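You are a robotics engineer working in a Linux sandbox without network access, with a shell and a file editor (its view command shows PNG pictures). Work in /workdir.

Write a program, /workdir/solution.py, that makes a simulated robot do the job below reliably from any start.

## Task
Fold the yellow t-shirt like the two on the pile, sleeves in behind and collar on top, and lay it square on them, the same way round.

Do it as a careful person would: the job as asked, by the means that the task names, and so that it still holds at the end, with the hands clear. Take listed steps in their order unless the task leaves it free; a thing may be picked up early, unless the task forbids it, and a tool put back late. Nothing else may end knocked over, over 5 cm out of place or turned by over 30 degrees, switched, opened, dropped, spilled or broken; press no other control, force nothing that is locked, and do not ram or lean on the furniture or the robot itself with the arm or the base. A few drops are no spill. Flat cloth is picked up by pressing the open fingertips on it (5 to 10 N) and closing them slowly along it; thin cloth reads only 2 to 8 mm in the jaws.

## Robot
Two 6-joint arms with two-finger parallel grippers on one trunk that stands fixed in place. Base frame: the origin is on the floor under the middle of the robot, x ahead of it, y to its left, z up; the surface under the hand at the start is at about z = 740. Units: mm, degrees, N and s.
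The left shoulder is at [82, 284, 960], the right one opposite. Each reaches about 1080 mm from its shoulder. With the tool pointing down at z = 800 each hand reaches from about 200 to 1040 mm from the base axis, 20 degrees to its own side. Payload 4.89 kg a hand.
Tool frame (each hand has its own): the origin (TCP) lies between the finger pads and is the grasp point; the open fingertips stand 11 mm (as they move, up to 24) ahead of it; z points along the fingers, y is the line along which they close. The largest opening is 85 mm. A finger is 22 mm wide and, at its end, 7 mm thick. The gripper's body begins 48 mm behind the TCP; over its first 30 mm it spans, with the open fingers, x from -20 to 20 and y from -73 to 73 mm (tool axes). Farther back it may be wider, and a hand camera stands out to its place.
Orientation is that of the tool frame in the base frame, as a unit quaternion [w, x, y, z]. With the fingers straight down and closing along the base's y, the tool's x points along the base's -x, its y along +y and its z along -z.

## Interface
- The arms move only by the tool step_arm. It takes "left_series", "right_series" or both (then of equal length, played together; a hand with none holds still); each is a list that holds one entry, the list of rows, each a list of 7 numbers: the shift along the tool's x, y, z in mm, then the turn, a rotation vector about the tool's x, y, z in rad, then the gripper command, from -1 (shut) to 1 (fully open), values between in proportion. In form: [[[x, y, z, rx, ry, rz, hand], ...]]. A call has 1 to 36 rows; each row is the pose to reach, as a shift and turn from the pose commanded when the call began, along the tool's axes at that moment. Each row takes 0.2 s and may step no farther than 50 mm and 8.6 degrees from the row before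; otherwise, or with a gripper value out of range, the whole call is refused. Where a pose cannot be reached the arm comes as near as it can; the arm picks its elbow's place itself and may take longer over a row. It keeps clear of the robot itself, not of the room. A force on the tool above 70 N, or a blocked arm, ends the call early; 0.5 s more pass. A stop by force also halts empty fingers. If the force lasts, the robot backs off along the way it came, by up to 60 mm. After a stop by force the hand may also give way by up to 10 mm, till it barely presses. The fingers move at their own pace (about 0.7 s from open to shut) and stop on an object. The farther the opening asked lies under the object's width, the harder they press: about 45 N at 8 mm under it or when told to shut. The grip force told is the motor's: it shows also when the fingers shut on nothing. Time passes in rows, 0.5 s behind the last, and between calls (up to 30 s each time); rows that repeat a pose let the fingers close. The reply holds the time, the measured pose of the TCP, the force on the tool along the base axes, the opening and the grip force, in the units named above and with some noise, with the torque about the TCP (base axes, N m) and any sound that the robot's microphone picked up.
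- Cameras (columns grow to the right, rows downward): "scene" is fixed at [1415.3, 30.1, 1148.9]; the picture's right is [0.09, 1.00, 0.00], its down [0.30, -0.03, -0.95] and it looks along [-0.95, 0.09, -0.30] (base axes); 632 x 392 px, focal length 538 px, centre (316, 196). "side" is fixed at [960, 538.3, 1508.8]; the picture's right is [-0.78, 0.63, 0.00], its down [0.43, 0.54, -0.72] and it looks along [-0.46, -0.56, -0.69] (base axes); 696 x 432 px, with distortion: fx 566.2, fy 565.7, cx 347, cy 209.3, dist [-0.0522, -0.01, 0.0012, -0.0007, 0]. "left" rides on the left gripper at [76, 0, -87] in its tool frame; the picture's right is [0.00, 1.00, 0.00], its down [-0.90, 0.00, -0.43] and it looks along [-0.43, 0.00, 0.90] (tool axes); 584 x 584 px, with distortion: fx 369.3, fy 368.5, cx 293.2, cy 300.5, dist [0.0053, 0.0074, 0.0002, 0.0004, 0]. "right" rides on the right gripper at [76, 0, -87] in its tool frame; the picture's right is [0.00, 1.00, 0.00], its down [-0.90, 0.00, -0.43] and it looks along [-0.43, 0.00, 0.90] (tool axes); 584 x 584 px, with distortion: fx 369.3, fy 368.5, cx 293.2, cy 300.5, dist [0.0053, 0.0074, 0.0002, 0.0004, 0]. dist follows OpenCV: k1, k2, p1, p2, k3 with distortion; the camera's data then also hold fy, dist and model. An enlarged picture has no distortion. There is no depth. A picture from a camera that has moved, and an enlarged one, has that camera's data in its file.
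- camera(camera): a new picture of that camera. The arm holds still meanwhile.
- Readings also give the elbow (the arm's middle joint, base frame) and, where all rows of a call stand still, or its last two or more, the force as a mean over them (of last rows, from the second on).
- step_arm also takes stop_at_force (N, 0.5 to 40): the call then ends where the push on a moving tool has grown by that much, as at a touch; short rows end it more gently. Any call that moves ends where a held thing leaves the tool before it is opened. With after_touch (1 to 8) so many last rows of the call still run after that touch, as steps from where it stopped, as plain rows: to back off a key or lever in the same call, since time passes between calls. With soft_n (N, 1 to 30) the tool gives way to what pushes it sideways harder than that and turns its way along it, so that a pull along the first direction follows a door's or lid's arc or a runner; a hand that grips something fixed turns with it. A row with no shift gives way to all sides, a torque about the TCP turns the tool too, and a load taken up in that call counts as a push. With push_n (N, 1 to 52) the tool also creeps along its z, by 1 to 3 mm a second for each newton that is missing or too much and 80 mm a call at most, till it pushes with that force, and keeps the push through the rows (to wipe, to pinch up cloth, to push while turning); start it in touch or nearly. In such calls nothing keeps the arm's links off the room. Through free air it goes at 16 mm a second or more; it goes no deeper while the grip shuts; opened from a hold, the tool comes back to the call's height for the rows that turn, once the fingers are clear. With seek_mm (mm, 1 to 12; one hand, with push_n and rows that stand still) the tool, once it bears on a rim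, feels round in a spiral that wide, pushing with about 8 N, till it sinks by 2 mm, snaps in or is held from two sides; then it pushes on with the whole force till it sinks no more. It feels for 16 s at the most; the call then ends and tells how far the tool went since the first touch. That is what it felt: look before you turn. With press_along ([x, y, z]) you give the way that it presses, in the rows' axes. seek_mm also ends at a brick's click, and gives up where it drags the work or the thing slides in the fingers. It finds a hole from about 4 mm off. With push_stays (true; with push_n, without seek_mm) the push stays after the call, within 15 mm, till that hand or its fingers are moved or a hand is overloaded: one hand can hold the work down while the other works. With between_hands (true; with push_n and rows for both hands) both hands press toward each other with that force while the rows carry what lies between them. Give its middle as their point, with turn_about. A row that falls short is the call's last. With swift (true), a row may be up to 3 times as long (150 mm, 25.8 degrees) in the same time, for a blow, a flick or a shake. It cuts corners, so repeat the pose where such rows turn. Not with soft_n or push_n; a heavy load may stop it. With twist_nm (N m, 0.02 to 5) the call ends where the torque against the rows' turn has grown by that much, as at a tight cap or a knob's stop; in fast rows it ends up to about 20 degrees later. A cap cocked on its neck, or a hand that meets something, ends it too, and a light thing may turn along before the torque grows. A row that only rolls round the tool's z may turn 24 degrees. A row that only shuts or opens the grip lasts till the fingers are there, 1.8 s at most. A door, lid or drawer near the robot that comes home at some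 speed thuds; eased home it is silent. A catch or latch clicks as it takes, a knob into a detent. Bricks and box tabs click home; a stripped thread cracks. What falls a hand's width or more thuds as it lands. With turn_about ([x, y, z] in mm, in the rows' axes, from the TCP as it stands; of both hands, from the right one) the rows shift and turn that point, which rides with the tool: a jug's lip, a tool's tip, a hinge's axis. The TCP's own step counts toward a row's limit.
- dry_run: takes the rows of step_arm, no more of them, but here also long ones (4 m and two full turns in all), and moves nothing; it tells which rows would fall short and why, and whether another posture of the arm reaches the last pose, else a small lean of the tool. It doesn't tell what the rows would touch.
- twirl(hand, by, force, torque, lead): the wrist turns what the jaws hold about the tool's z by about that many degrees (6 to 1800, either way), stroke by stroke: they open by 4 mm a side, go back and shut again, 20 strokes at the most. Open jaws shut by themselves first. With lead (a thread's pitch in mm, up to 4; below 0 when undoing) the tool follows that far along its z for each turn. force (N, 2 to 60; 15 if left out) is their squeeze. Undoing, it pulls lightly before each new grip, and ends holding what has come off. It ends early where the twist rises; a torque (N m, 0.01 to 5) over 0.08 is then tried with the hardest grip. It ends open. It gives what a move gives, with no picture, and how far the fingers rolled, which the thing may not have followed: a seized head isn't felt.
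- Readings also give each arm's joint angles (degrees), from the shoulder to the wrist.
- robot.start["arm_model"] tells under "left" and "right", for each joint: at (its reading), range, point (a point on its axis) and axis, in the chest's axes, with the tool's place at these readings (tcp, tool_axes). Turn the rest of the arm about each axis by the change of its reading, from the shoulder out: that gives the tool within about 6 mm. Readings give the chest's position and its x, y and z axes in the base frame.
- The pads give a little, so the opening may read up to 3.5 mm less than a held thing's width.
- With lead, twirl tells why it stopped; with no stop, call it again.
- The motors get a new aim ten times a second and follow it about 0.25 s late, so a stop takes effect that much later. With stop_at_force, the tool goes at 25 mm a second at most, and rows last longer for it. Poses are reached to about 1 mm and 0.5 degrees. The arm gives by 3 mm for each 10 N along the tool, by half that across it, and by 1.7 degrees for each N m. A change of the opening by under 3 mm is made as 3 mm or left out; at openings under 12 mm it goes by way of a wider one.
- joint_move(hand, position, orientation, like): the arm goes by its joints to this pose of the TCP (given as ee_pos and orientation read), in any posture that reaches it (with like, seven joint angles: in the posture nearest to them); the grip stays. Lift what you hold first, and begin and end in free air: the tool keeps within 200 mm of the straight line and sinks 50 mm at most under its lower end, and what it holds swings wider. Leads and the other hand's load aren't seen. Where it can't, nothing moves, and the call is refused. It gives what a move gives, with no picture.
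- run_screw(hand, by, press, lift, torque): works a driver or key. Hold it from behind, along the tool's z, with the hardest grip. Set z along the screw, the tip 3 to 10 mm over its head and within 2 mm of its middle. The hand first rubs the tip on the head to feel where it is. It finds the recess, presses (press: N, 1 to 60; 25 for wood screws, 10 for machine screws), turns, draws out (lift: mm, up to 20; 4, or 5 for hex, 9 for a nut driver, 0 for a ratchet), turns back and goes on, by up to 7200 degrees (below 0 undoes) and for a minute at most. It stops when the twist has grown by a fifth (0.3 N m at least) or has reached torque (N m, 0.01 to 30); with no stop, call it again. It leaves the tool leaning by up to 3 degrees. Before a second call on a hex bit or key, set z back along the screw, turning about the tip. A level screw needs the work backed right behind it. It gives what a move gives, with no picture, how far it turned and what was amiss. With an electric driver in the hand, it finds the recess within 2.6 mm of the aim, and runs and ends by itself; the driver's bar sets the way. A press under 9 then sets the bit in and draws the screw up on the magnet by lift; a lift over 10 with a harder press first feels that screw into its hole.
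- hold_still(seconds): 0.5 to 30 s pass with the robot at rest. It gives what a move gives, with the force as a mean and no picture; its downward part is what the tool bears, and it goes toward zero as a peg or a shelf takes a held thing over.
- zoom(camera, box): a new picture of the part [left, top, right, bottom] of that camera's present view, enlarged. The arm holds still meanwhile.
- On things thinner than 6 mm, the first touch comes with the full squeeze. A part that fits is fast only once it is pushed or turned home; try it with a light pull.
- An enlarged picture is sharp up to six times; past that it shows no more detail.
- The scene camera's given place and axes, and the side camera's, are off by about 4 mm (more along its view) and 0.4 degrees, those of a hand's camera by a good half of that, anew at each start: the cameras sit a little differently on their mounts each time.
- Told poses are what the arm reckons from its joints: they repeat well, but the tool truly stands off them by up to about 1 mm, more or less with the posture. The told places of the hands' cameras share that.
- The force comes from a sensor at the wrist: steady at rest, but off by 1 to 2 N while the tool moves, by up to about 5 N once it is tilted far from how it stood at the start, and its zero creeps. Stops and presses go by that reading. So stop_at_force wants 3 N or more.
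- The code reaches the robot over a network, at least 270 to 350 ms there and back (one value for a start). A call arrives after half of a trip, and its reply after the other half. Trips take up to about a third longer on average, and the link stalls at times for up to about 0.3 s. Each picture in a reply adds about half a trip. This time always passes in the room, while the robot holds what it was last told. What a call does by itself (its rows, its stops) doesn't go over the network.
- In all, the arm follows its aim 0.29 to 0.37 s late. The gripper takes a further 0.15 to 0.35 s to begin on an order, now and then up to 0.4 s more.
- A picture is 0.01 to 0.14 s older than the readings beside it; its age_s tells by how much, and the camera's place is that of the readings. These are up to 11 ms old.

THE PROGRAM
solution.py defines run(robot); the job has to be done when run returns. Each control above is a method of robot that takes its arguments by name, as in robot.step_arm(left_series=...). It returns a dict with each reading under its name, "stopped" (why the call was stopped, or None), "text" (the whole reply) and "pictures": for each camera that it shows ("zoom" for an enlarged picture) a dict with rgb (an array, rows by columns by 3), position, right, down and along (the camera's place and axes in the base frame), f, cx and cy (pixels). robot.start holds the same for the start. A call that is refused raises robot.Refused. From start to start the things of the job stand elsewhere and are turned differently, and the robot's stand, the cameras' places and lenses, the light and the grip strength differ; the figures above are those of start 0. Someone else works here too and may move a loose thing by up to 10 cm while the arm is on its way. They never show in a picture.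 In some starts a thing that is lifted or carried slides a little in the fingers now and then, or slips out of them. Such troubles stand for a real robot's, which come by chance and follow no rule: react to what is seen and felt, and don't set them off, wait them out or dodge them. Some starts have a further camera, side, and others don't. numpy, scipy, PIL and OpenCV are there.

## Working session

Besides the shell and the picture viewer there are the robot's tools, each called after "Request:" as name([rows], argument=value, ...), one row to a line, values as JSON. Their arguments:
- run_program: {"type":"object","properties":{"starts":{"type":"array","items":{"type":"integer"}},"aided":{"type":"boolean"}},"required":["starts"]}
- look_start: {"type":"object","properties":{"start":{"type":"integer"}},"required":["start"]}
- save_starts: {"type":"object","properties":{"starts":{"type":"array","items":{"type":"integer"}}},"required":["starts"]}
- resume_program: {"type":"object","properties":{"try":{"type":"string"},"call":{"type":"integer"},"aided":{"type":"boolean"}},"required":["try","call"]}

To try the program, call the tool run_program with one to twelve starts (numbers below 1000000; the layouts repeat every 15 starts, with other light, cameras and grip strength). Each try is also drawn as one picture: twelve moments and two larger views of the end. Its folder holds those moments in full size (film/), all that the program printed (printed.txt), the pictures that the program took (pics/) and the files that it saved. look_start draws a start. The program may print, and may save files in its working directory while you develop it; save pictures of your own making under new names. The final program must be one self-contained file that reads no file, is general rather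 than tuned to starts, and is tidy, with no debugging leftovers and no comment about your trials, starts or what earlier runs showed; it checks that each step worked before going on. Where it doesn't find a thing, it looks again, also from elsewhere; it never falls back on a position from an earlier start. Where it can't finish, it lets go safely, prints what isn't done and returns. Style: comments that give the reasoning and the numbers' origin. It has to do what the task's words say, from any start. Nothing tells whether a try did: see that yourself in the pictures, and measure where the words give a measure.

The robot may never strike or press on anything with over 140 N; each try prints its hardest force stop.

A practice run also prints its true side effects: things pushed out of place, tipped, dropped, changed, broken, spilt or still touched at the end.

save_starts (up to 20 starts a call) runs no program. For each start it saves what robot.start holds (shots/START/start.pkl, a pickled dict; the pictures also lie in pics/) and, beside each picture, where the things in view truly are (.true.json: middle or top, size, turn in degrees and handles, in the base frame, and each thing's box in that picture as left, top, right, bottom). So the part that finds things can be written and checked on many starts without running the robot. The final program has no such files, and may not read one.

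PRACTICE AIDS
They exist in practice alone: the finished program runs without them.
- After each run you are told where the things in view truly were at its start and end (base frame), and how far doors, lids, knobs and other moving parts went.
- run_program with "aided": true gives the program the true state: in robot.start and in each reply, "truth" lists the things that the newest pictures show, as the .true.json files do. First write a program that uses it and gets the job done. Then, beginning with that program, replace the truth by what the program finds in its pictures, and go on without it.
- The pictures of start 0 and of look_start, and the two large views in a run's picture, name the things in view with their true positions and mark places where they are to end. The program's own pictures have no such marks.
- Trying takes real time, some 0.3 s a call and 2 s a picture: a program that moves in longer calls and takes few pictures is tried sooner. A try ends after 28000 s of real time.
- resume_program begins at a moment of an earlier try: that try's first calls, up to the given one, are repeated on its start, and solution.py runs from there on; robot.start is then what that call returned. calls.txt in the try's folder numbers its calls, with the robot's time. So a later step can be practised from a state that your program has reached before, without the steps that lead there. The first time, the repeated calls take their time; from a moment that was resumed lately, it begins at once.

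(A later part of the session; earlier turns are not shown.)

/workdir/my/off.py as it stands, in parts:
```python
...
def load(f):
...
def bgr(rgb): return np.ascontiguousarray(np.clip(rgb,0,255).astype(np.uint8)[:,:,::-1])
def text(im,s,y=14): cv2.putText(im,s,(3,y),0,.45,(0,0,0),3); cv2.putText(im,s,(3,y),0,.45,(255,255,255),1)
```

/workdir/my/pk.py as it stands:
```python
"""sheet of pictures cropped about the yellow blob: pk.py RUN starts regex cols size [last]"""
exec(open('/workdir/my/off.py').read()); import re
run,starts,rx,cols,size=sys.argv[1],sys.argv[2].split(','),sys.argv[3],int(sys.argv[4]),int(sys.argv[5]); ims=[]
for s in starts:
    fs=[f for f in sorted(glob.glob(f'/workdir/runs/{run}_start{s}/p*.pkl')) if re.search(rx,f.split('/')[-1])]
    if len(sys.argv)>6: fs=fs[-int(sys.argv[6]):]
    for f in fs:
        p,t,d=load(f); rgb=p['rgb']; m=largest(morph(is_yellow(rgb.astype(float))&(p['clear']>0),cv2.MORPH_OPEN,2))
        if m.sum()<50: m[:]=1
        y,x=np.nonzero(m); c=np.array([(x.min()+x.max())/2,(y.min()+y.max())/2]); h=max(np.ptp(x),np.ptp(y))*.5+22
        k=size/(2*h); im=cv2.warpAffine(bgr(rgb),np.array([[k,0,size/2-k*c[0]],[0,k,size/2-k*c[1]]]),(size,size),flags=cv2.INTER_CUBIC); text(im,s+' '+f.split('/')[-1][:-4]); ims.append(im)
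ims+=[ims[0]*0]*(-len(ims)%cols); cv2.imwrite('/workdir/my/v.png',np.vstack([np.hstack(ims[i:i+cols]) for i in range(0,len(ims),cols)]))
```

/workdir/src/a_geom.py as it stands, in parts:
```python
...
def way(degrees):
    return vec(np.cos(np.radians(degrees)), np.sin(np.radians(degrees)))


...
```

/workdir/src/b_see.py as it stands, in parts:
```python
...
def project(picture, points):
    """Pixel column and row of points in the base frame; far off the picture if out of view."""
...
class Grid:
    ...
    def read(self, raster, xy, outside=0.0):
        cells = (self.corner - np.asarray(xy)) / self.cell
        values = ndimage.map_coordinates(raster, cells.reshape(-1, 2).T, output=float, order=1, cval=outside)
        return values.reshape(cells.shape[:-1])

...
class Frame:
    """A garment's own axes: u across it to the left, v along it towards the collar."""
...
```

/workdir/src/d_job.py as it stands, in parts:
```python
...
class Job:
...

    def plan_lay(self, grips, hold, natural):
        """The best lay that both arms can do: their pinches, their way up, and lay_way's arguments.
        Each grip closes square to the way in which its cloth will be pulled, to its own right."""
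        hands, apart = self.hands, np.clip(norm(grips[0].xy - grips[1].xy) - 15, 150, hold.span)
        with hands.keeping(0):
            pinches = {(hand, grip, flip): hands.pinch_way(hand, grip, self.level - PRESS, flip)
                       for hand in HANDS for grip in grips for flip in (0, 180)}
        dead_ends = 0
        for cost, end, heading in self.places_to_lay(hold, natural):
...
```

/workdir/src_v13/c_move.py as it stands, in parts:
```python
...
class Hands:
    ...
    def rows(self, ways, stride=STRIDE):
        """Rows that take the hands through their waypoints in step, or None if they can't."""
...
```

```bash
cd /workdir && ls runs/014_start5 | head -80 | tr '\n' ' '; for s in 2 3 4 5 8 9 10 12 13 14; do echo "$s: $(grep -h '^start' runs/014_start$s/log.txt | tr -d "'" | cut -c9-) | $(grep -h '^snap' runs/014_start$s/log.txt | cut -c6- | tr '\n' ' ')"; done
```

```text
calls.txt film film.png log.txt p01_s.pkl p02_s.pkl p03_s.pkl p04_s.pkl p05_s.pkl p06_s.pkl p07_o.pkl p08_o.pkl p09_o.pkl p10_o.pkl p11_o.pkl p12_f.pkl p13_f.pkl p14_f.pkl p15_f.pkl p16_half.pkl p17_st.pkl p18_st.pkl p19_end.pkl p20_side.pkl pics printed.txt solution.py x093_hemup_left.png x094_hemup_right.png x109_up_left.png x110_up_right.png x113_hang_scene.png x114_hang_left.png x115_hang_right.png x118_down_left.png x119_down_right.png x122_open_left.png x123_open_right.png 2: {round: 11, bite: 70, press: 3, scoop: 5, push: 10, share: 0.75, slant: 0, hbite: 30, hpress: 3, hscoop: 9, inset: 14} | hemup 2.4 3.6 up 8.8 8.0 hang 8.8 8.0 down 8.8 8.0 open 33.6 34.0 
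3: {round: 11, bite: 70, press: 3, scoop: 0, push: 10, share: 0.75, slant: 20, hbite: 30, hpress: 3, hscoop: 0, inset: 14} | hemup 3.5 3.1 up 7.4 6.2 hang 7.4 6.2 down 7.4 6.2 open 34.3 34.3 
4: {round: 11, bite: 70, press: 4.5, scoop: 0, push: 10, share: 0.75, slant: 12, hbite: 30, hpress: 4.5, hscoop: 5, inset: 14} | hemup 3.9 4.4 up 7.5 7.3 hang 7.5 7.3 down 7.5 6.8 open 34.3 34.1 
5: {round: 11, bite: 70, press: 3, scoop: 8, push: 60, share: 0.75, slant: 20, hbite: 30, hpress: 1.3, hscoop: 9, inset: 14} | hemup 3.2 2.4 up 8.4 5.2 hang 8.4 5.2 down 8.0 5.2 open 33.6 34.0 
8: {round: 11, bite: 60, press: 3, scoop: 5, push: 10, share: 0.75, slant: 12, hbite: 38, hpress: 3, hscoop: 5, inset: 14} | hemup 3.6 4.4 up 7.6 7.2 hang 7.6 7.2 down 7.2 7.2 open 34.4 34.0 
9: {round: 11, bite: 70, press: 1.3, scoop: 5, push: 10, share: 0.75, slant: 0, hbite: 38, hpress: 3, hscoop: 9, inset: 14} | hemup 3.5 4.8 up 6.1 7.7 hang 6.1 7.7 down 6.1 7.7 open 33.9 33.6 
10:  {round: 11, bite: 70, press: 1.3, scoop: 0, push: 10, share: 0.75, slant: 20, hbite: 38, hpress: 1.3, hscoop: 0, inset: 14} | hemup 6.0 6.0 up 9.2 7.6 hang 9.2 7.6 down 8.8 7.6 open 34.0 34.4 
12:  {round: 11, bite: 60, press: 4.5, scoop: 5, push: 10, share: 0.75, slant: 12, hbite: 30, hpress: 4.5, hscoop: 9, inset: 14} | hemup 4.7 4.0 up 8.4 7.8 hang 8.4 7.8 down 8.4 7.1 open 34.4 34.4 
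13:  {round: 11, bite: 70, press: 3, scoop: 5, push: 10, share: 0.75, slant: 12, hbite: 30, hpress: 3, hscoop: 5, inset: 8} | hemup 3.2 4.0 up 9.2 8.0 hang 9.2 8.0 down 8.8 7.5 open 34.0 33.5 
14:  {round: 11, bite: 60, press: 3, scoop: 0, push: 10, share: 0.75, slant: 20, hbite: 38, hpress: 3, hscoop: 0, inset: 8} | hemup 6.5 3.6 up 8.0 7.7 hang 8.0 7.7 down 8.0 7.7 open 34.0 33.7 
```

```bash
cd /workdir && rm -f my/v.png; cat > my/d17.py <<'E'
"""per start: strip before hem fold, package, result; rectified at same scale"""
exec(open('/workdir/my/off.py').read()); import re,ast
run,starts=sys.argv[1],sys.argv[2].split(','); k=float(sys.argv[3]); cols=int(sys.argv[4]); ims=[]
def rect(p,F,z,v0,v1,W=135,flip=1):
    u,v=np.meshgrid(np.arange(W,-W,-1/k)*flip,np.arange(v1,v0,-1/k)); xy=F.origin+u[...,None]*F.across+v[...,None]*F.axis; c,r=project(p,np.dstack([xy,np.full(u.shape,z)]))
    im=cv2.remap(bgr(p['rgb']),c.astype('f4'),r.astype('f4'),cv2.INTER_CUBIC); g=im.astype('f4'); return np.clip(g+1.2*(g-cv2.GaussianBlur(g,(0,0),6*k))-25,0,255).astype('u1')
for s in starts:
    d=f'/workdir/runs/{run}_start{s}/'; last=None; col={}; pile=None
    for l in open(d+'log.txt'):
        if l.startswith('pic'): last=l.split()[1]
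        m=re.match(r'(fold_sides|fold_hem|see_pile|survey) (\[.*?\]) (\S+)',l)
        if m:
            F=Frame(ast.literal_eval(m[2]),way(float(m[3])))
            if m[1]=='fold_sides': col[0]=rect(load(d+last+'.pkl')[0],F,748.,-235,235)
            elif m[1]=='fold_hem': col[1]=rect(load(d+last+'.pkl')[0],F,755.,-135,135)
            else: pile=F
        if l.startswith('fault'): col[2]=rect(load(d+last+'.pkl')[0],pile,800.,-135,135,flip=-1)
    if len(col)==3:
        im=np.vstack([col[i] for i in range(3)]); text(im,s); ims.append(im)
ims+=[ims[0]*0]*(-len(ims)%cols); cv2.imwrite('/workdir/my/v.png',np.vstack([np.hstack(ims[i:i+cols]) for i in range(0,len(ims),cols)]))
E
python my/d17.py 014 2,3,4,5,8 1.45 5
```

```text
(no output)
```

View /workdir/my/v.png

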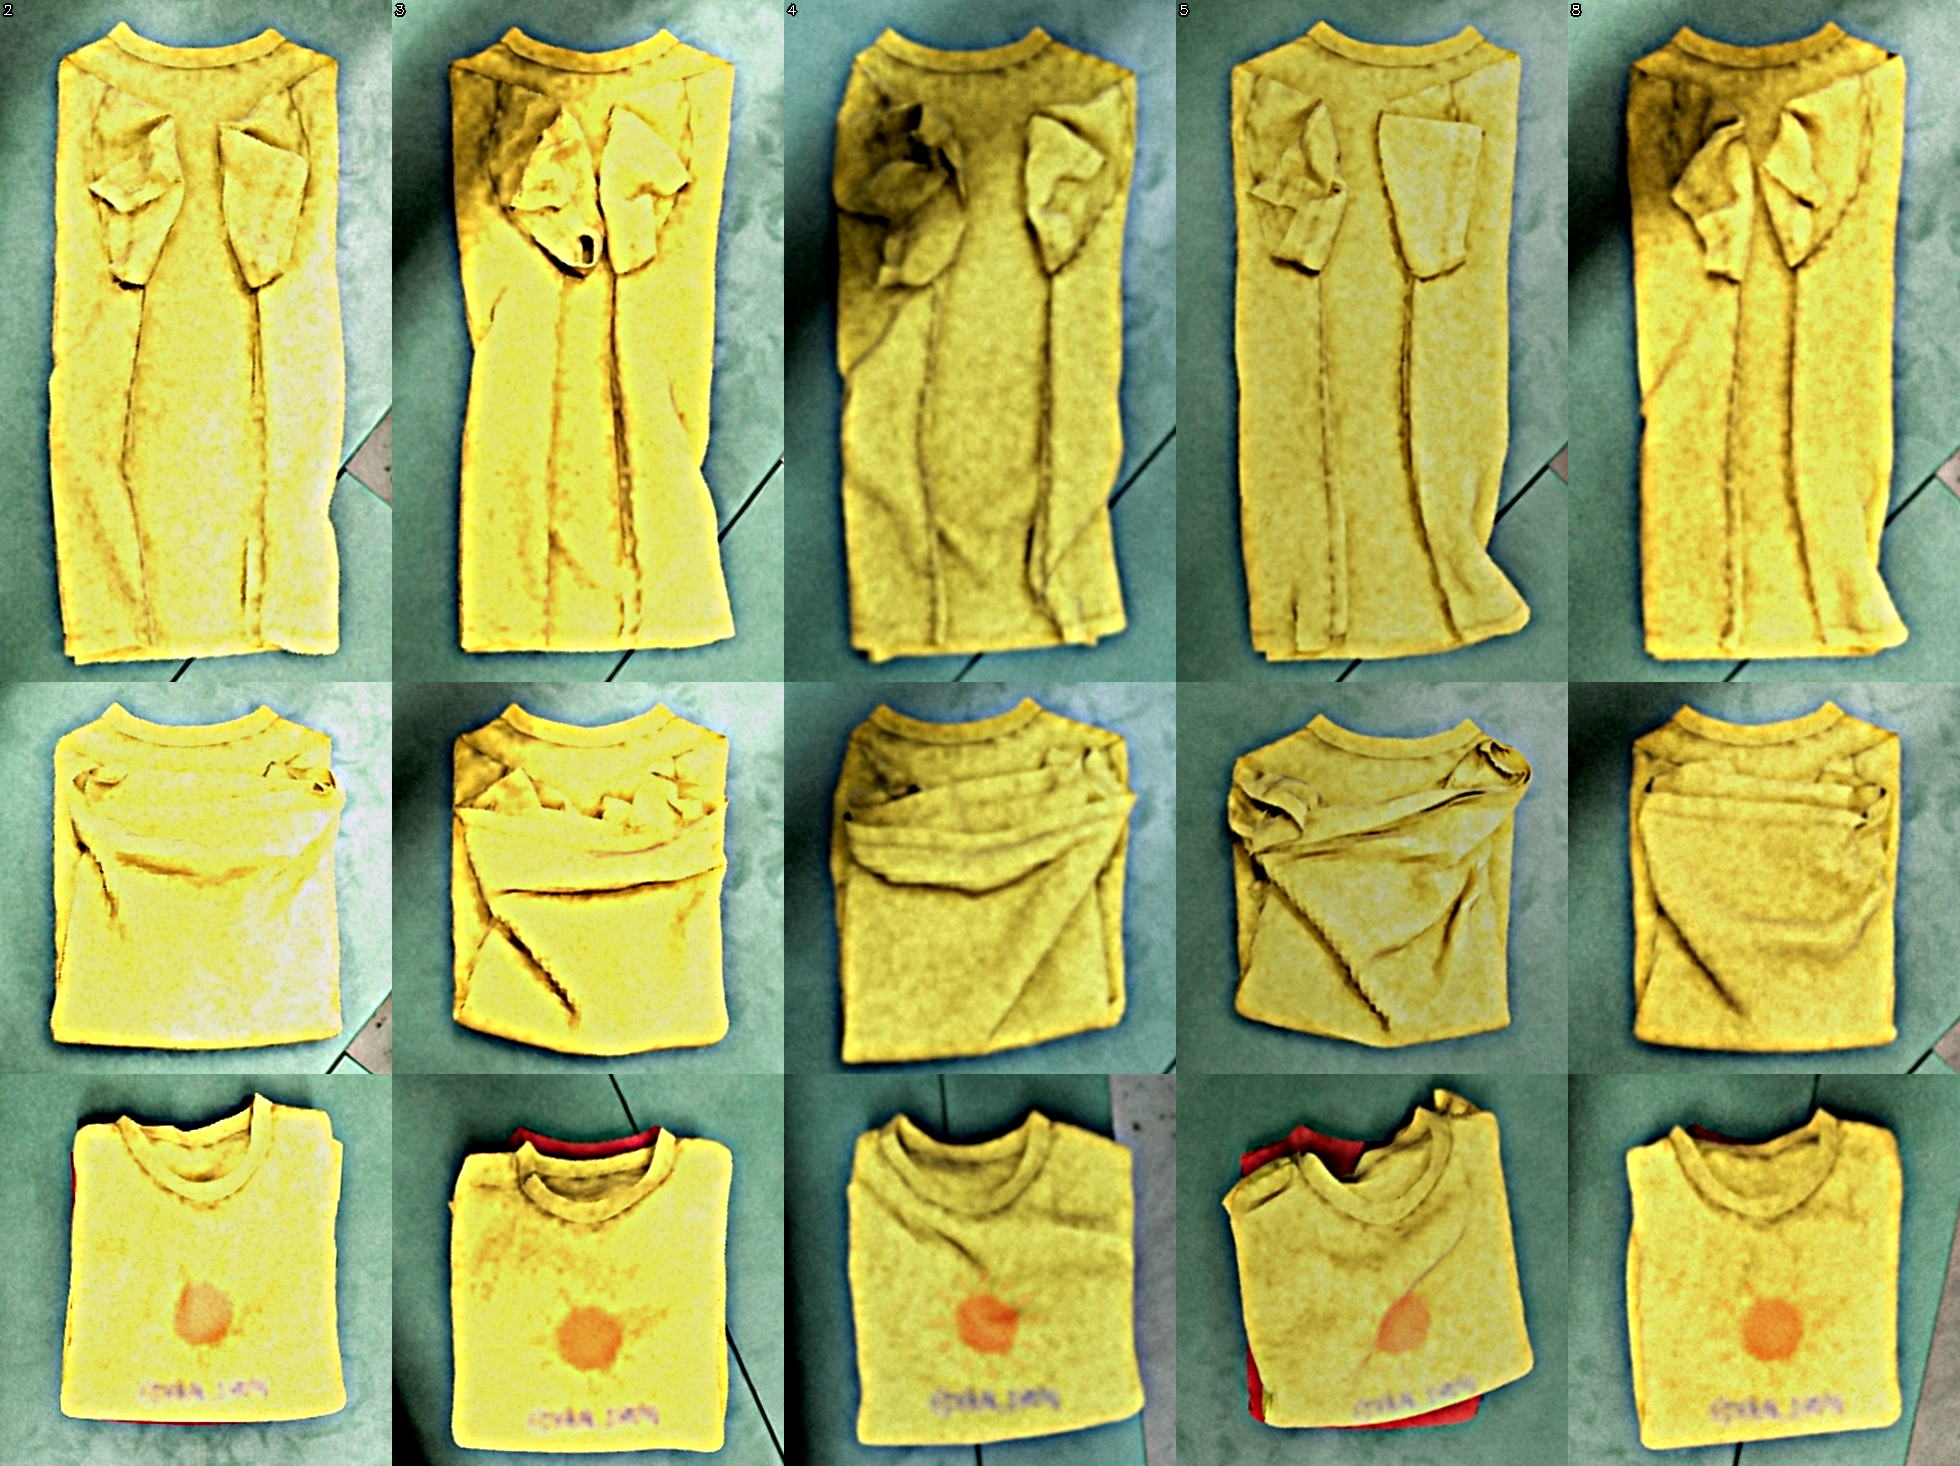

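```bash
cd /workdir && rm -f my/v.png; python my/d17.py 014 9,10,12,13,14 1.45 5
```

```text
(no output)
```

View /workdir/my/v.png

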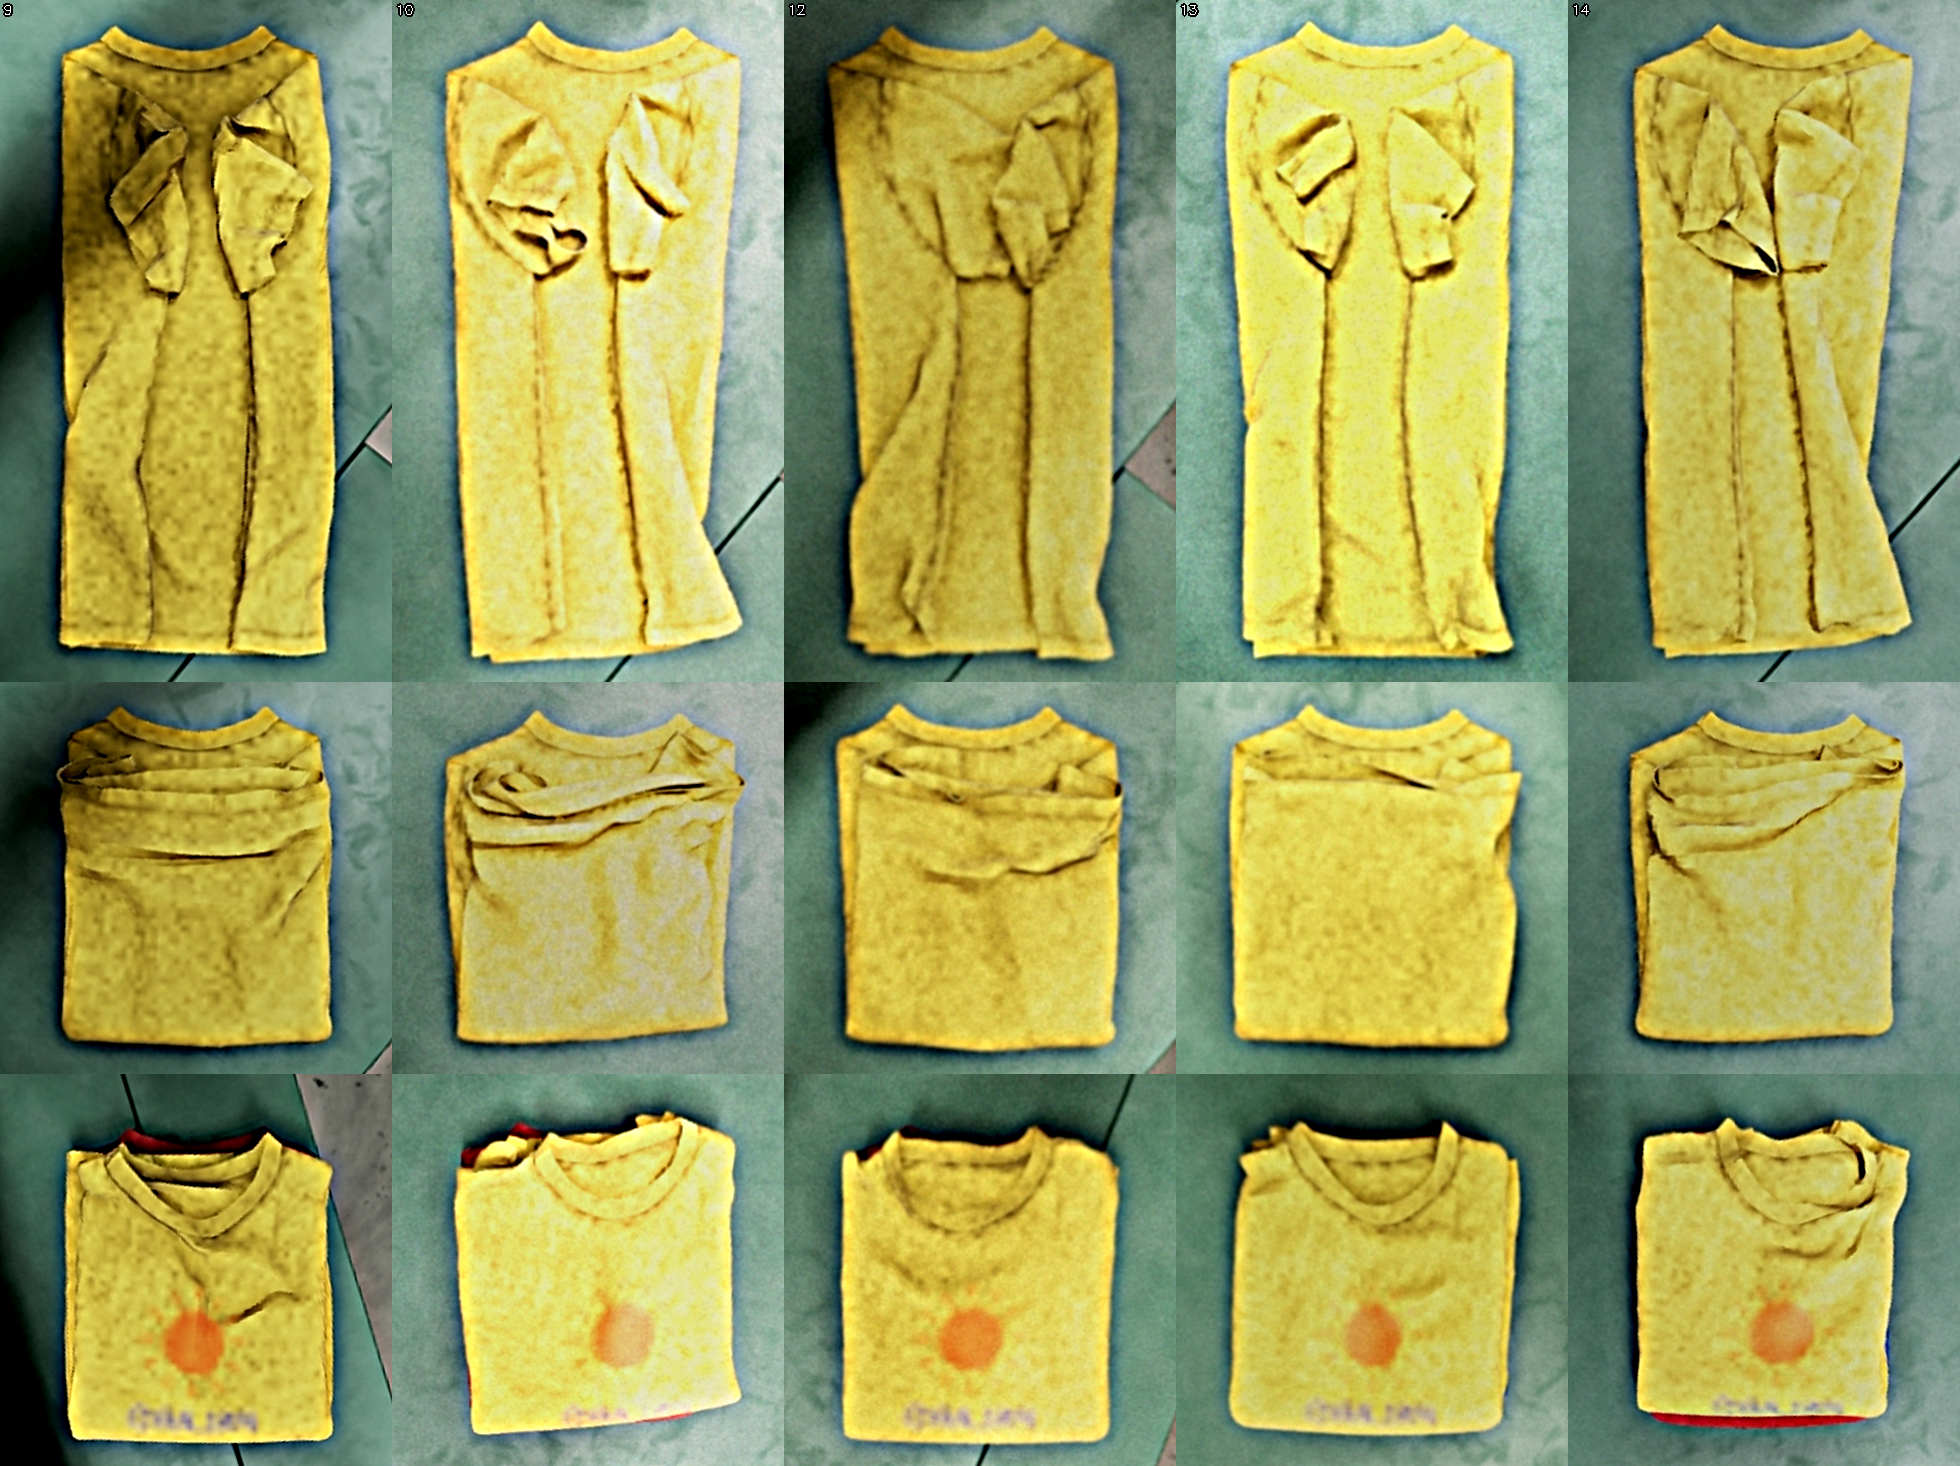

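```bash
cd /workdir && rm -f my/v.png; cat > my/d18.py <<'E'
"""sequence of side folds, rectified in the open shirt's frame"""
exec(open('/workdir/my/off.py').read()); import re,ast
run,starts=sys.argv[1],sys.argv[2].split(','); k=float(sys.argv[3]); rows=[]; W=235
for s in starts:
    d=f'/workdir/runs/{run}_start{s}/'; names=[]; F=None
    for l in open(d+'log.txt'):
        if l.startswith('pic'):
            n=l.split()[1]
            if n.endswith('_o'): names=[n]
            elif n.endswith('_f'): names.append(n)
        m=re.match(r'open_out (\[.*?\]) (\S+)',l)
        if m: F=Frame(ast.literal_eval(m[1]),way(float(m[2])))
        if l.startswith('fold_sides'): break
    ims=[]
    for n in names[:5]:
        p=load(d+n+'.pkl')[0]; u,v=np.meshgrid(np.arange(W,-W,-1/k),np.arange(450,-25,-1/k))
        xy=F.origin+u[...,None]*F.across+v[...,None]*F.axis; c,r=project(p,np.dstack([xy,np.full(u.shape,746.)]))
        im=cv2.remap(bgr(p['rgb']),c.astype('f4'),r.astype('f4'),cv2.INTER_CUBIC); g=im.astype('f4'); im=np.clip(g+1.2*(g-cv2.GaussianBlur(g,(0,0),6*k))-25,0,255).astype('u1')
        for uu in(-95,0,95): im[::6,int((W-uu)*k)]=(255,0,0)
        text(im,s+' '+n); ims.append(im)
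    rows.append(np.hstack(ims+[ims[0]*0]*(5-len(ims))))
cv2.imwrite('/workdir/my/v.png',np.vstack(rows))
E
python my/d18.py 014 5,14,2 0.84
```

```text
(no output)
```

View /workdir/my/v.png

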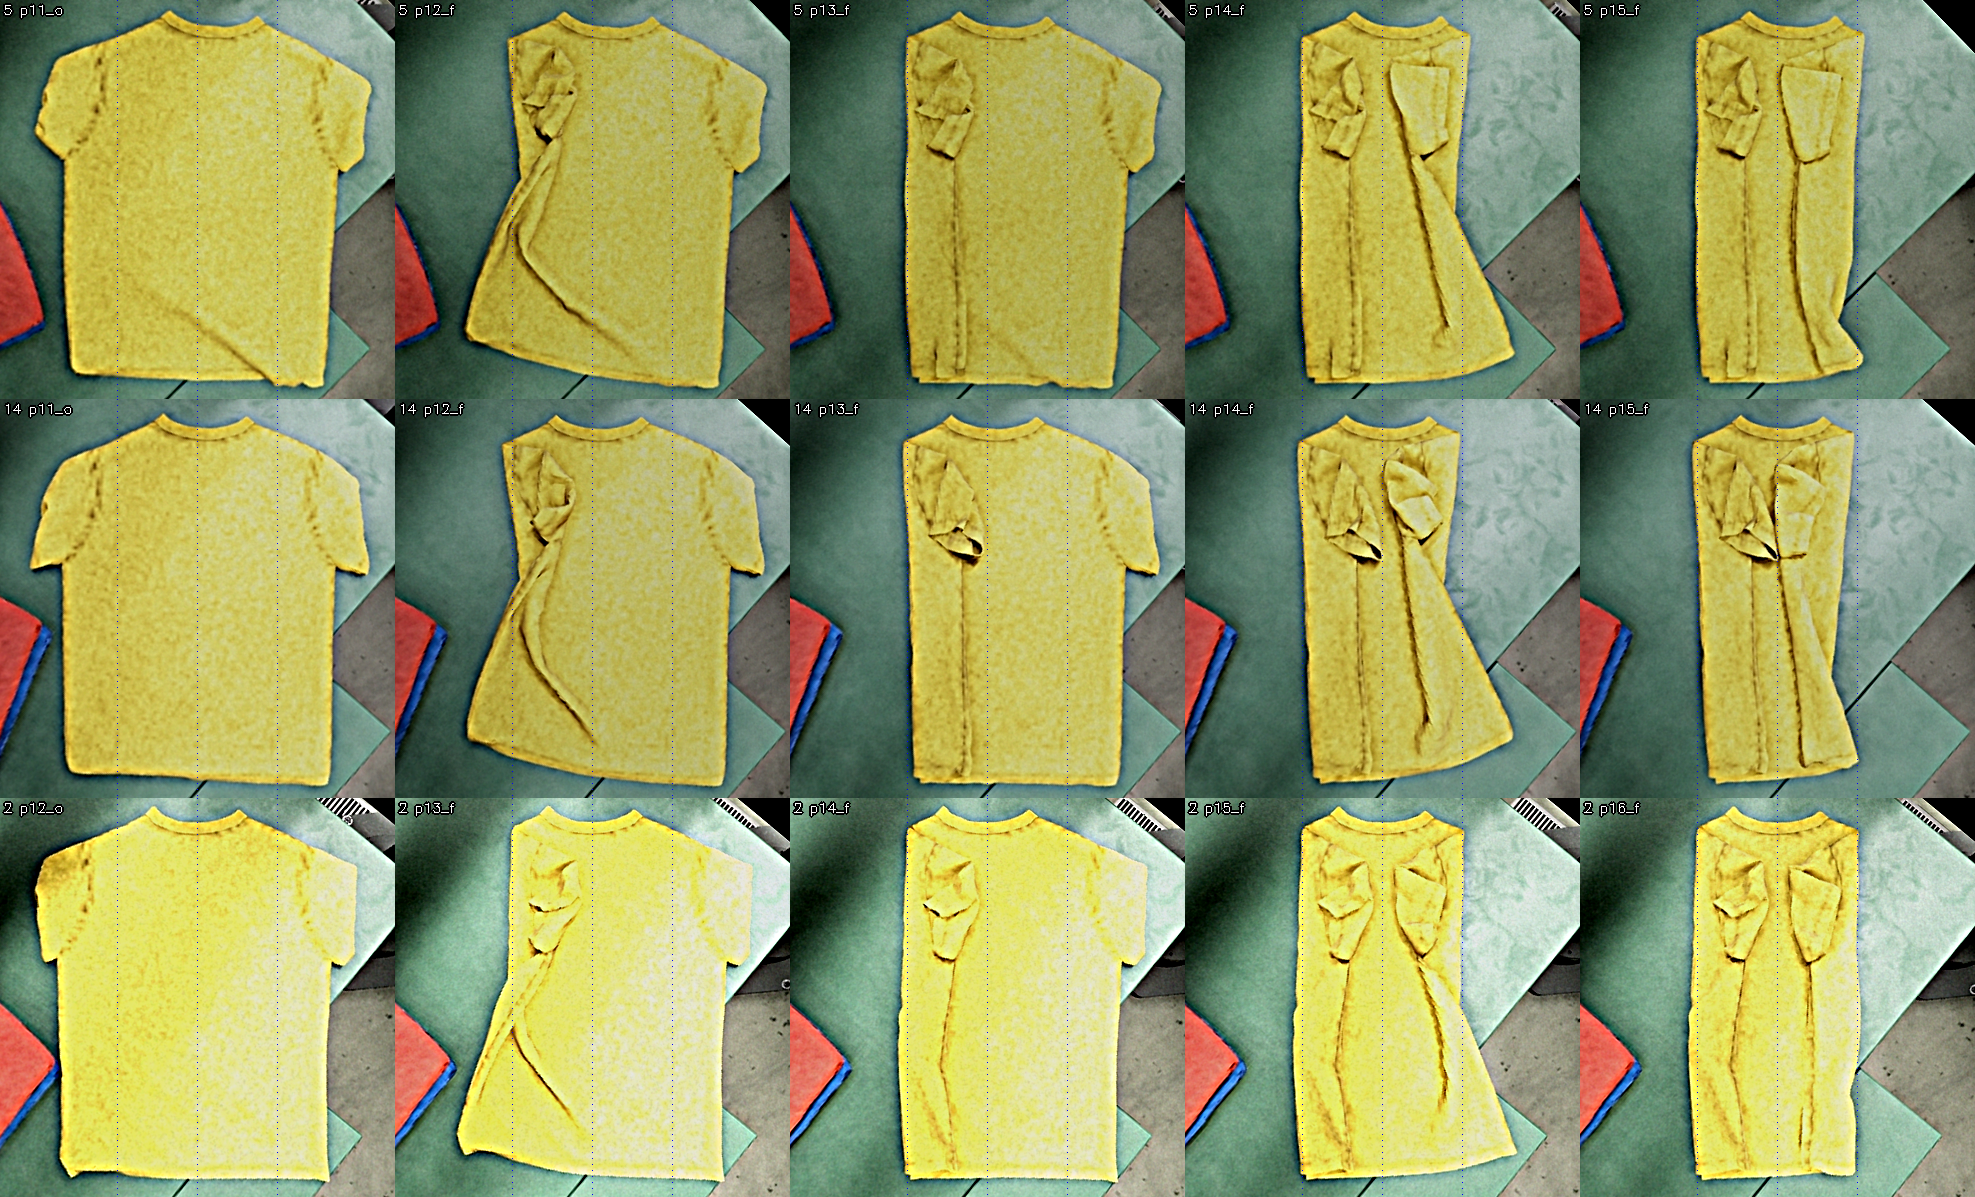

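```bash
cd /workdir && rm -f my/v.png; cat > my/d19.py <<'E'
import sys,glob,cv2,numpy as np,re
run,starts,names,size=sys.argv[1],sys.argv[2].split(','),sys.argv[3].split(','),int(sys.argv[4]); rows=[]
for s in starts:
    ims=[]
    for n in names:
        fs=sorted(glob.glob(f'/workdir/runs/{run}_start{s}/x*_{n}.png'))
        if not fs: ims.append(np.zeros((size,size,3),'u1')); continue
        im=cv2.imread(fs[-1])
        if 'scene' in n:
            r=im.astype(int); m=(np.minimum(r[...,2],r[...,1])-r[...,0]>50); y,x=np.nonzero(m); cy,cx=int(np.median(y)),int(np.median(x)); im=cv2.getRectSubPix(im,(170,170),(cx,cy))
        else: im=im[150:584,75:509]
        im=cv2.resize(im,(size,size),interpolation=cv2.INTER_CUBIC); g=im.astype('f4'); im=np.clip(g+.8*(g-cv2.GaussianBlur(g,(0,0),8))-15,0,255).astype('u1')
        cv2.putText(im,s+' '+n,(3,14),0,.45,(0,0,255),1); ims.append(im)
    rows.append(np.hstack(ims))
cv2.imwrite('/workdir/my/v.png',np.vstack(rows))
E
python my/d19.py 014 2,9,14,4,8 up_left,up_right,hang_scene,down_left,down_right,open_left,open_right 280
```

```text
(no output)
```

View /workdir/my/v.png

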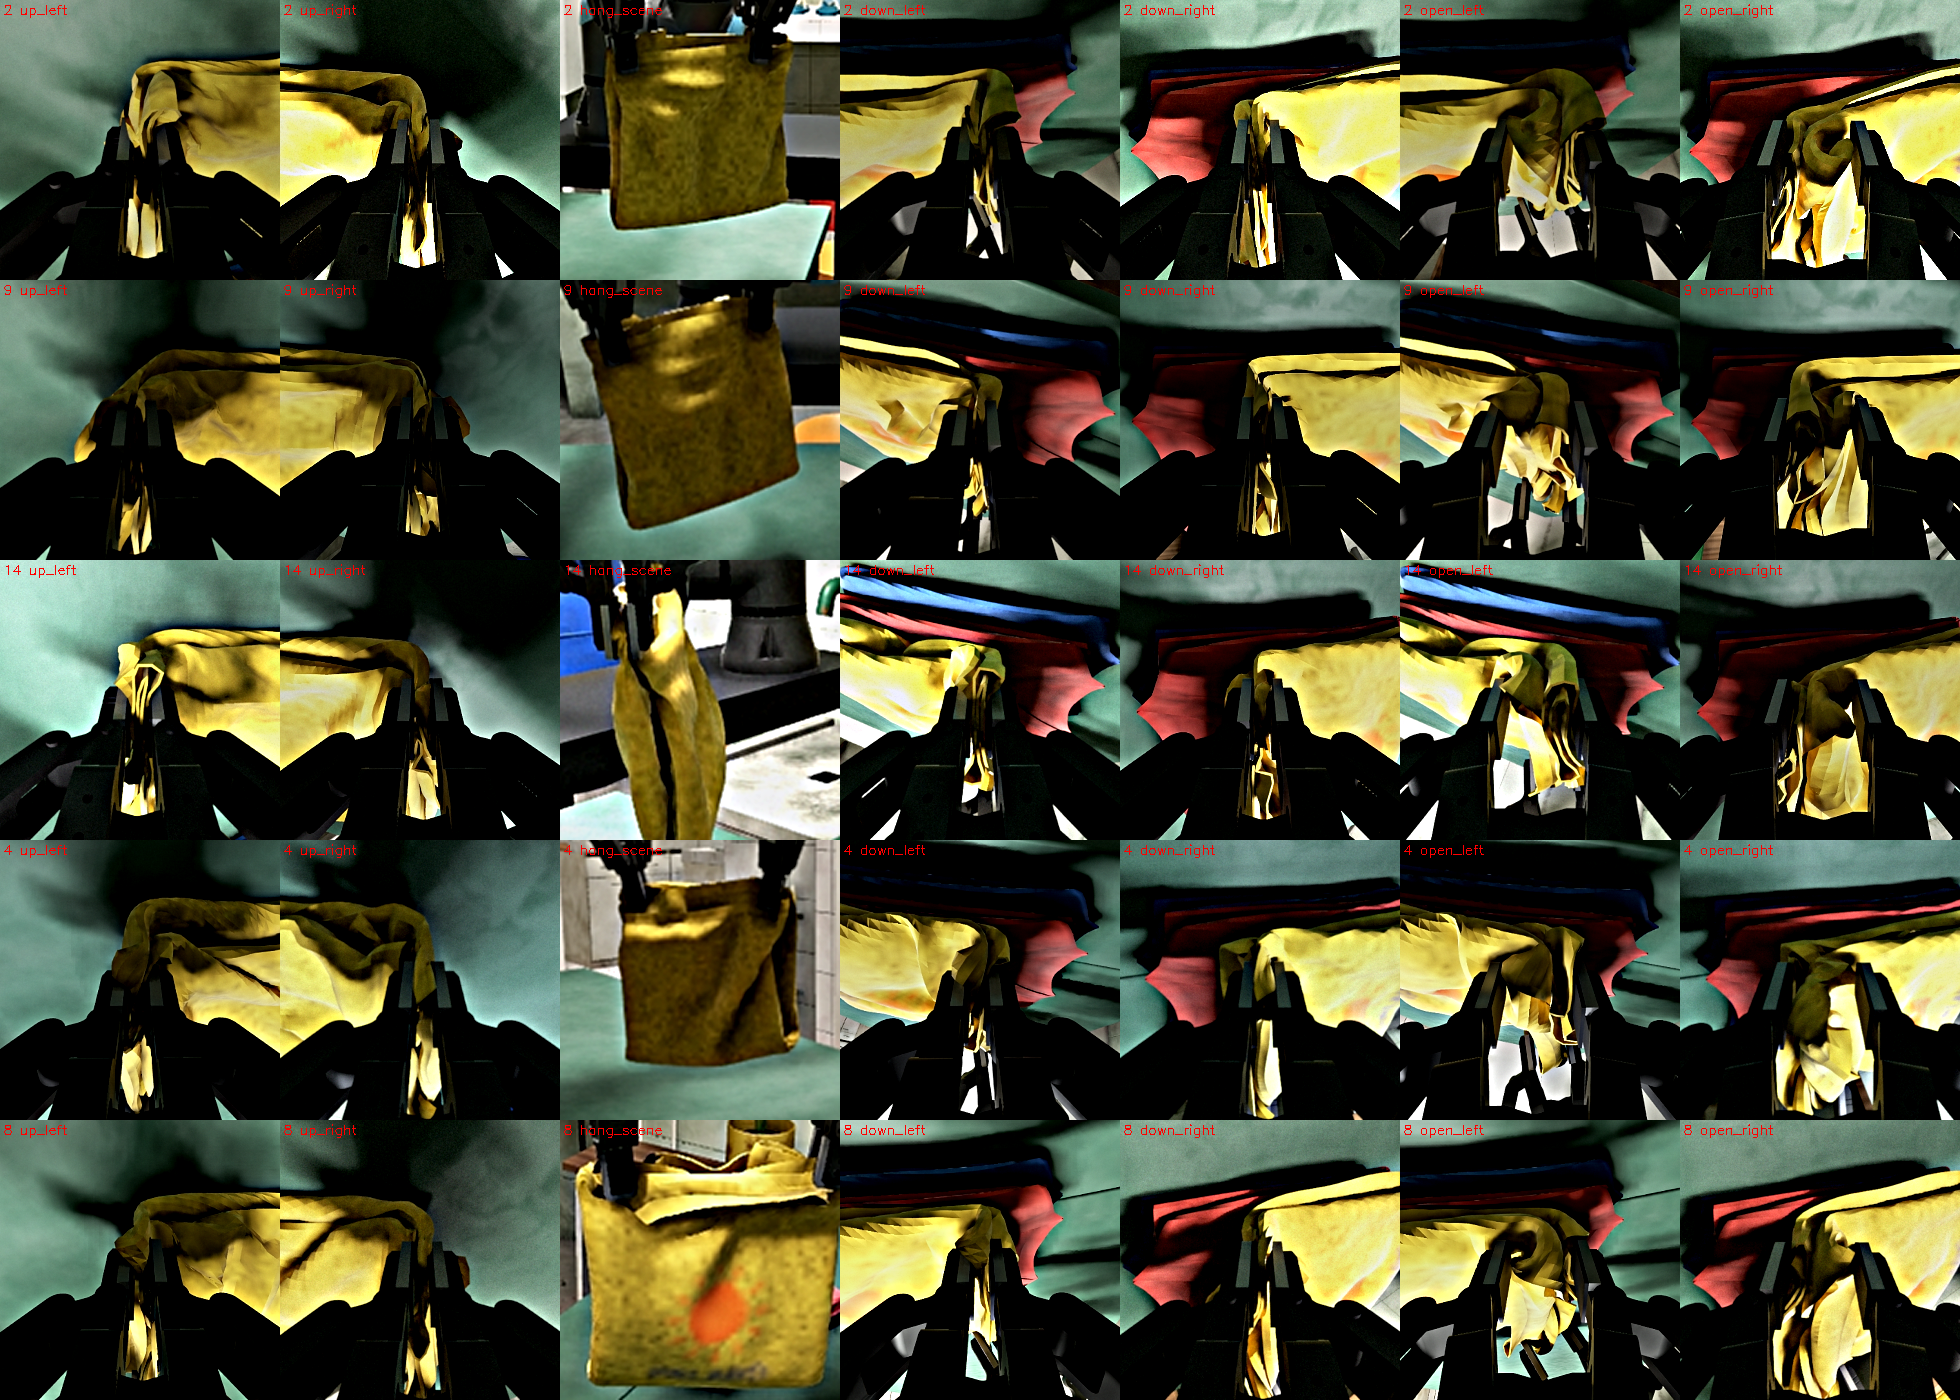

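```bash
cd /workdir && rm -f my/v.png; python my/pk.py 014 0 '_o' 7 270; grep -h "^pull\|^plan_lay\|^pic\|^is_f" runs/014_start0/log.txt | cut -c1-22 | tr '\n' ' ' | sed 's/plan_lay/\nplan/g; s/pull //g' | cut -c1-420
```

```text
pic p01_s #3 {'own_cor pic p02_s #4 {'own_cor pic p03_s #7 {'own_cor pic p04_s #8 {'own_cor pic p05_s #11 {'own_co pic p06_s #17 {'own_co pic p07_o #23 {'own_co pic p08_o #26 {'own_co pic p09_o #29 {'own_co 
plan 20 [833.2, -1 197.1 0.0 [-0.4,  219.7 0.2 [-0.6,  241.2 0.0 [-1.0,  263.3 0.3 [-0.6,  285.5 0.5 [-0.4,  306.5 1.0 [-0.5,  pic p10_o #47 {'own_co pic p11_o #50 {'own_co pic p12_o #53 {'own_co 
plan 20 [833.2, -1 329.5 0.0 [-0.6,  351.9 0.7 [-0.7,  373.4 0.8 [-0.7,  pic p13_o #65 {'own_co pic p14_o #68 {'own_co pic p15_o #71 {'own_co 
plan 20 [833.2, -1 280.3 0.0 [-1.0,  301.9 0.3 [-0.7,  324.3 1.5 [-0.7,  pic p16_o #83 {'own_co is_flat False 1.8 273. 
plan 20 [833.2, -1 202.8 0.0 [0.5, 0 212.8 0.7 [0.5, 0 224.0 0.6 [0.5, 0 235.2 1.1 [0.8, 0 pic p17_o #97 {'own_co is_flat False 1.5 284. 
plan 20 [833.2, -1 214.2 0.0 [-0.8,  223.8 0.3 [-1.4,  235.2 0.7 [-1.1,  245.6 1.5 [-1.4,  pic p18_o #111 {'own_c pic p19_o #114 {'own_c pic p20_o #117 {'own_c 
plan 20 [833.2, -1 305.2 0.0 [-1.3,  327.3 1.0 [-0.6,  pic p21_o #127 {'own_c pic p22_o #130 {'own_c pic p23_o #133 {'own_c 
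plan 20 [833.2, -1 309.5 0.0 [-1.0,  331.2 0.0 [-0.8,  352.1 0.5 [-1.0,  375.3 1.2 [-0.9,  pic p24_o #147 {'own_c is_flat False 0.4 318. 
plan 20 [833.2, -1 264.8 0.0 [0.4, 0 276.0 0.4 [0.7, 0 286.8 0.5 [0.6, 0 297.0 1.2 [1.3, - 
```

View /workdir/my/v.png

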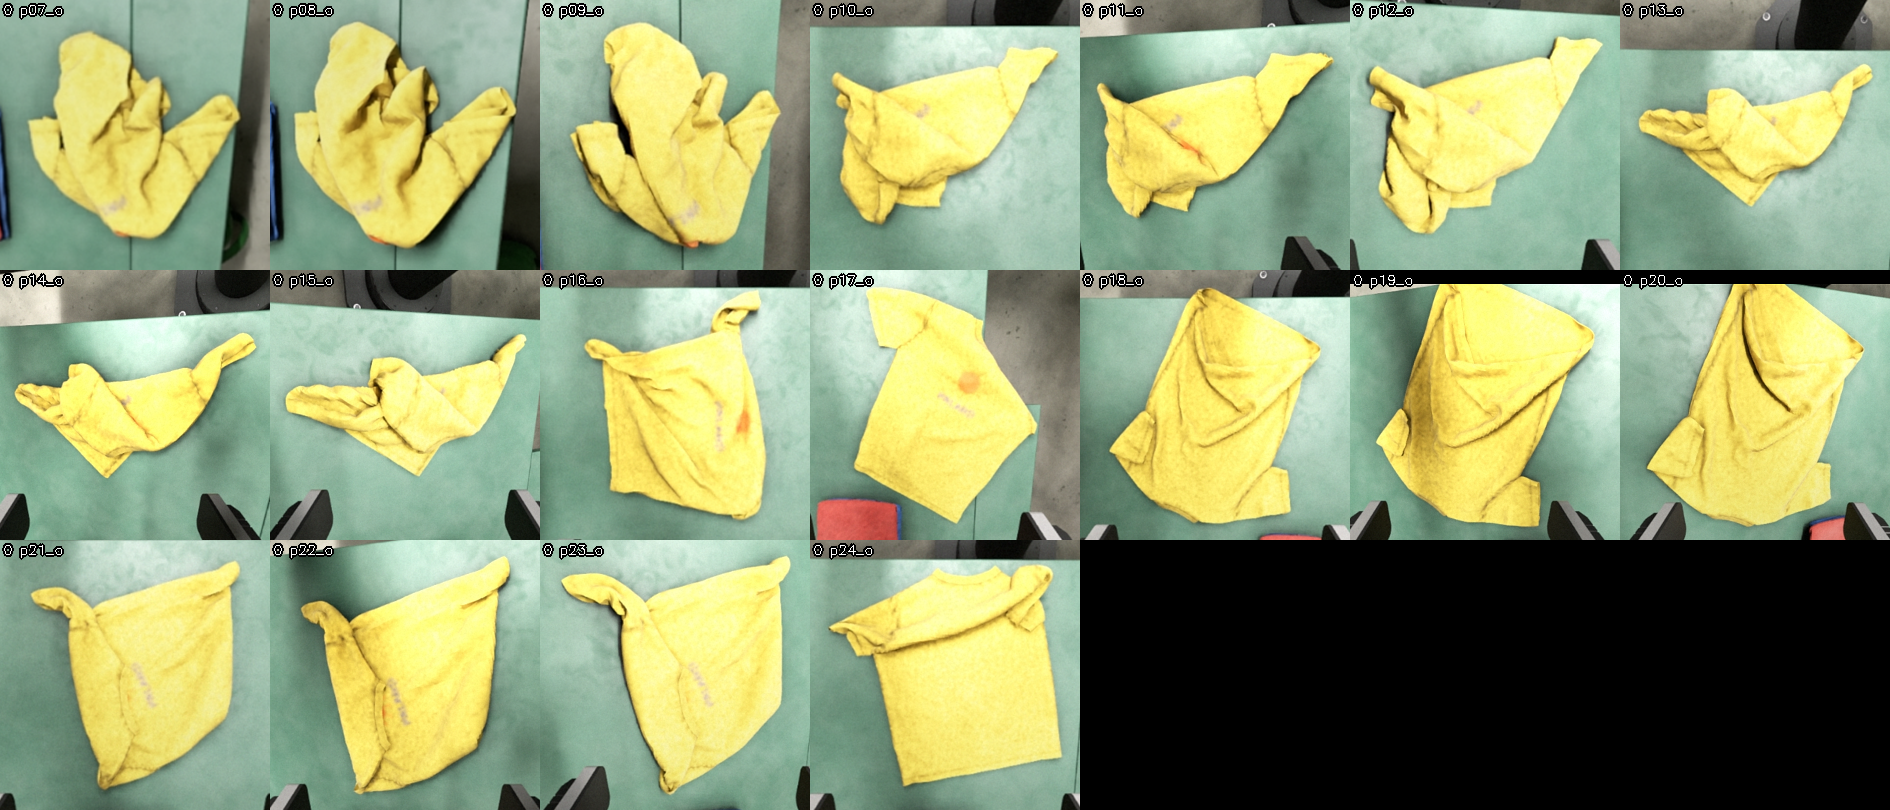

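```bash
cd /workdir && cat runs/014_start6/log.txt | cut -c1-250; ls shots/6 shots/6/pics runs/014_start6/film; python - <<'E'
import pickle,numpy as np,cv2
s=pickle.load(open('shots/6/start.pkl','rb'))
for k in s:
    if k not in('pictures','arm_model','text'): print(k,str(s[k])[:120])
for c,p in s['pictures'].items(): print(c,np.round(p['position']),np.round(p['along'],2))
ims=[cv2.resize(p['rgb'][:,:,::-1],(int(p['rgb'].shape[1]*600/p['rgb'].shape[0]),600)) for c,p in s['pictures'].items()]
W=1970; rows=[np.hstack([ims[i] for i in r]) for r in ([[i for i,c in enumerate(s['pictures']) if c in('scene','side')],[i for i,c in enumerate(s['pictures']) if c in('left','right')]])]
cv2.imwrite('my/v.png',np.vstack([np.pad(r,((0,0),(0,W-r.shape[1]),(0,0))) for r in rows]))
E
```

```text
start 6 {'round': 11, 'bite': 66, 'press': 3, 'scoop': 0, 'push': 10, 'share': 0.75, 'slant': 0, 'hbite': 30, 'hpress': 3, 'hscoop': 5, 'inset': 14}
t=1.9 #1 real=3 | l6 [476, -26, 1224] F=[1.4, -0.8, 0.2] w=85.1 | r6 [475, -532, 1196] F=[0.5, -0.2, -0.5] w=85.1 stopped in row 6 (left hand): the arm was blocked; the commanded pose is now the measured 
MISHAP stopped in row 6 (left hand): the arm was blocked; the commanded pose is now the measured one
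runs/014_start6/film:
00_0s.png
01_0s.png
02_0s.png
03_0s.png
04_0s.png
05_0s.png
06_2s.png
07_2s.png
08_2s.png
09_2s.png
10_2s.png
11_2s.png

shots/6:
pics
start.pkl

shots/6/pics:
000_left.json
000_left.png
000_left.true.json
000_right.json
000_right.png
000_right.true.json
000_scene.json
000_scene.png
000_scene.true.json
000_side.json
000_side.png
000_side.true.json
stopped None
t 0.0
left_ee_pos [473.2, -26.3, 1105.7]
left_orientation [0.0, 0.0, 1.0, 0.0]
left_contact_force [0.0, 0.0, 0.0]
left_wrist_torque [0.0, 0.0, 0.0]
left_grip_width 85.1
left_grasp_force 0.1
left_joint angles [34.5, 13.9, 0.0, 79.8, 93.6, 90.0, 34.5]
left_elbow [140.0, 356.1, 1372.7]
right_ee_pos [463.0, -531.1, 1018.5]
right_orientation [0.0, 0.0, 1.0, 0.0]
right_contact_force [0.0, 0.0, 0.0]
right_wrist_torque [0.0, 0.0, 0.0]
right_grip_width 85.1
right_grasp_force 0.1
right_joint angles [-34.1, -10.6, 0.0, 118.0, 107.4, 90.0, -34.1]
right_elbow [-1.1, -369.9, 1378.0]
chest position [0.0, -0.0, 960.0]
chest axes [[1.0, -0.0002, 0.0], [0.0002, 1.0, 0.0], [0.0, 0.0, 1.0]]
scene [1091.  105. 1088.] [-0.86 -0.47 -0.22]
right [ 387. -531. 1105.] [ 0.43 -0.   -0.9 ]
left [ 398.  -26. 1192.] [ 0.43 -0.   -0.9 ]
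side [1012. -566. 1364.] [-0.73  0.36 -0.58]
```

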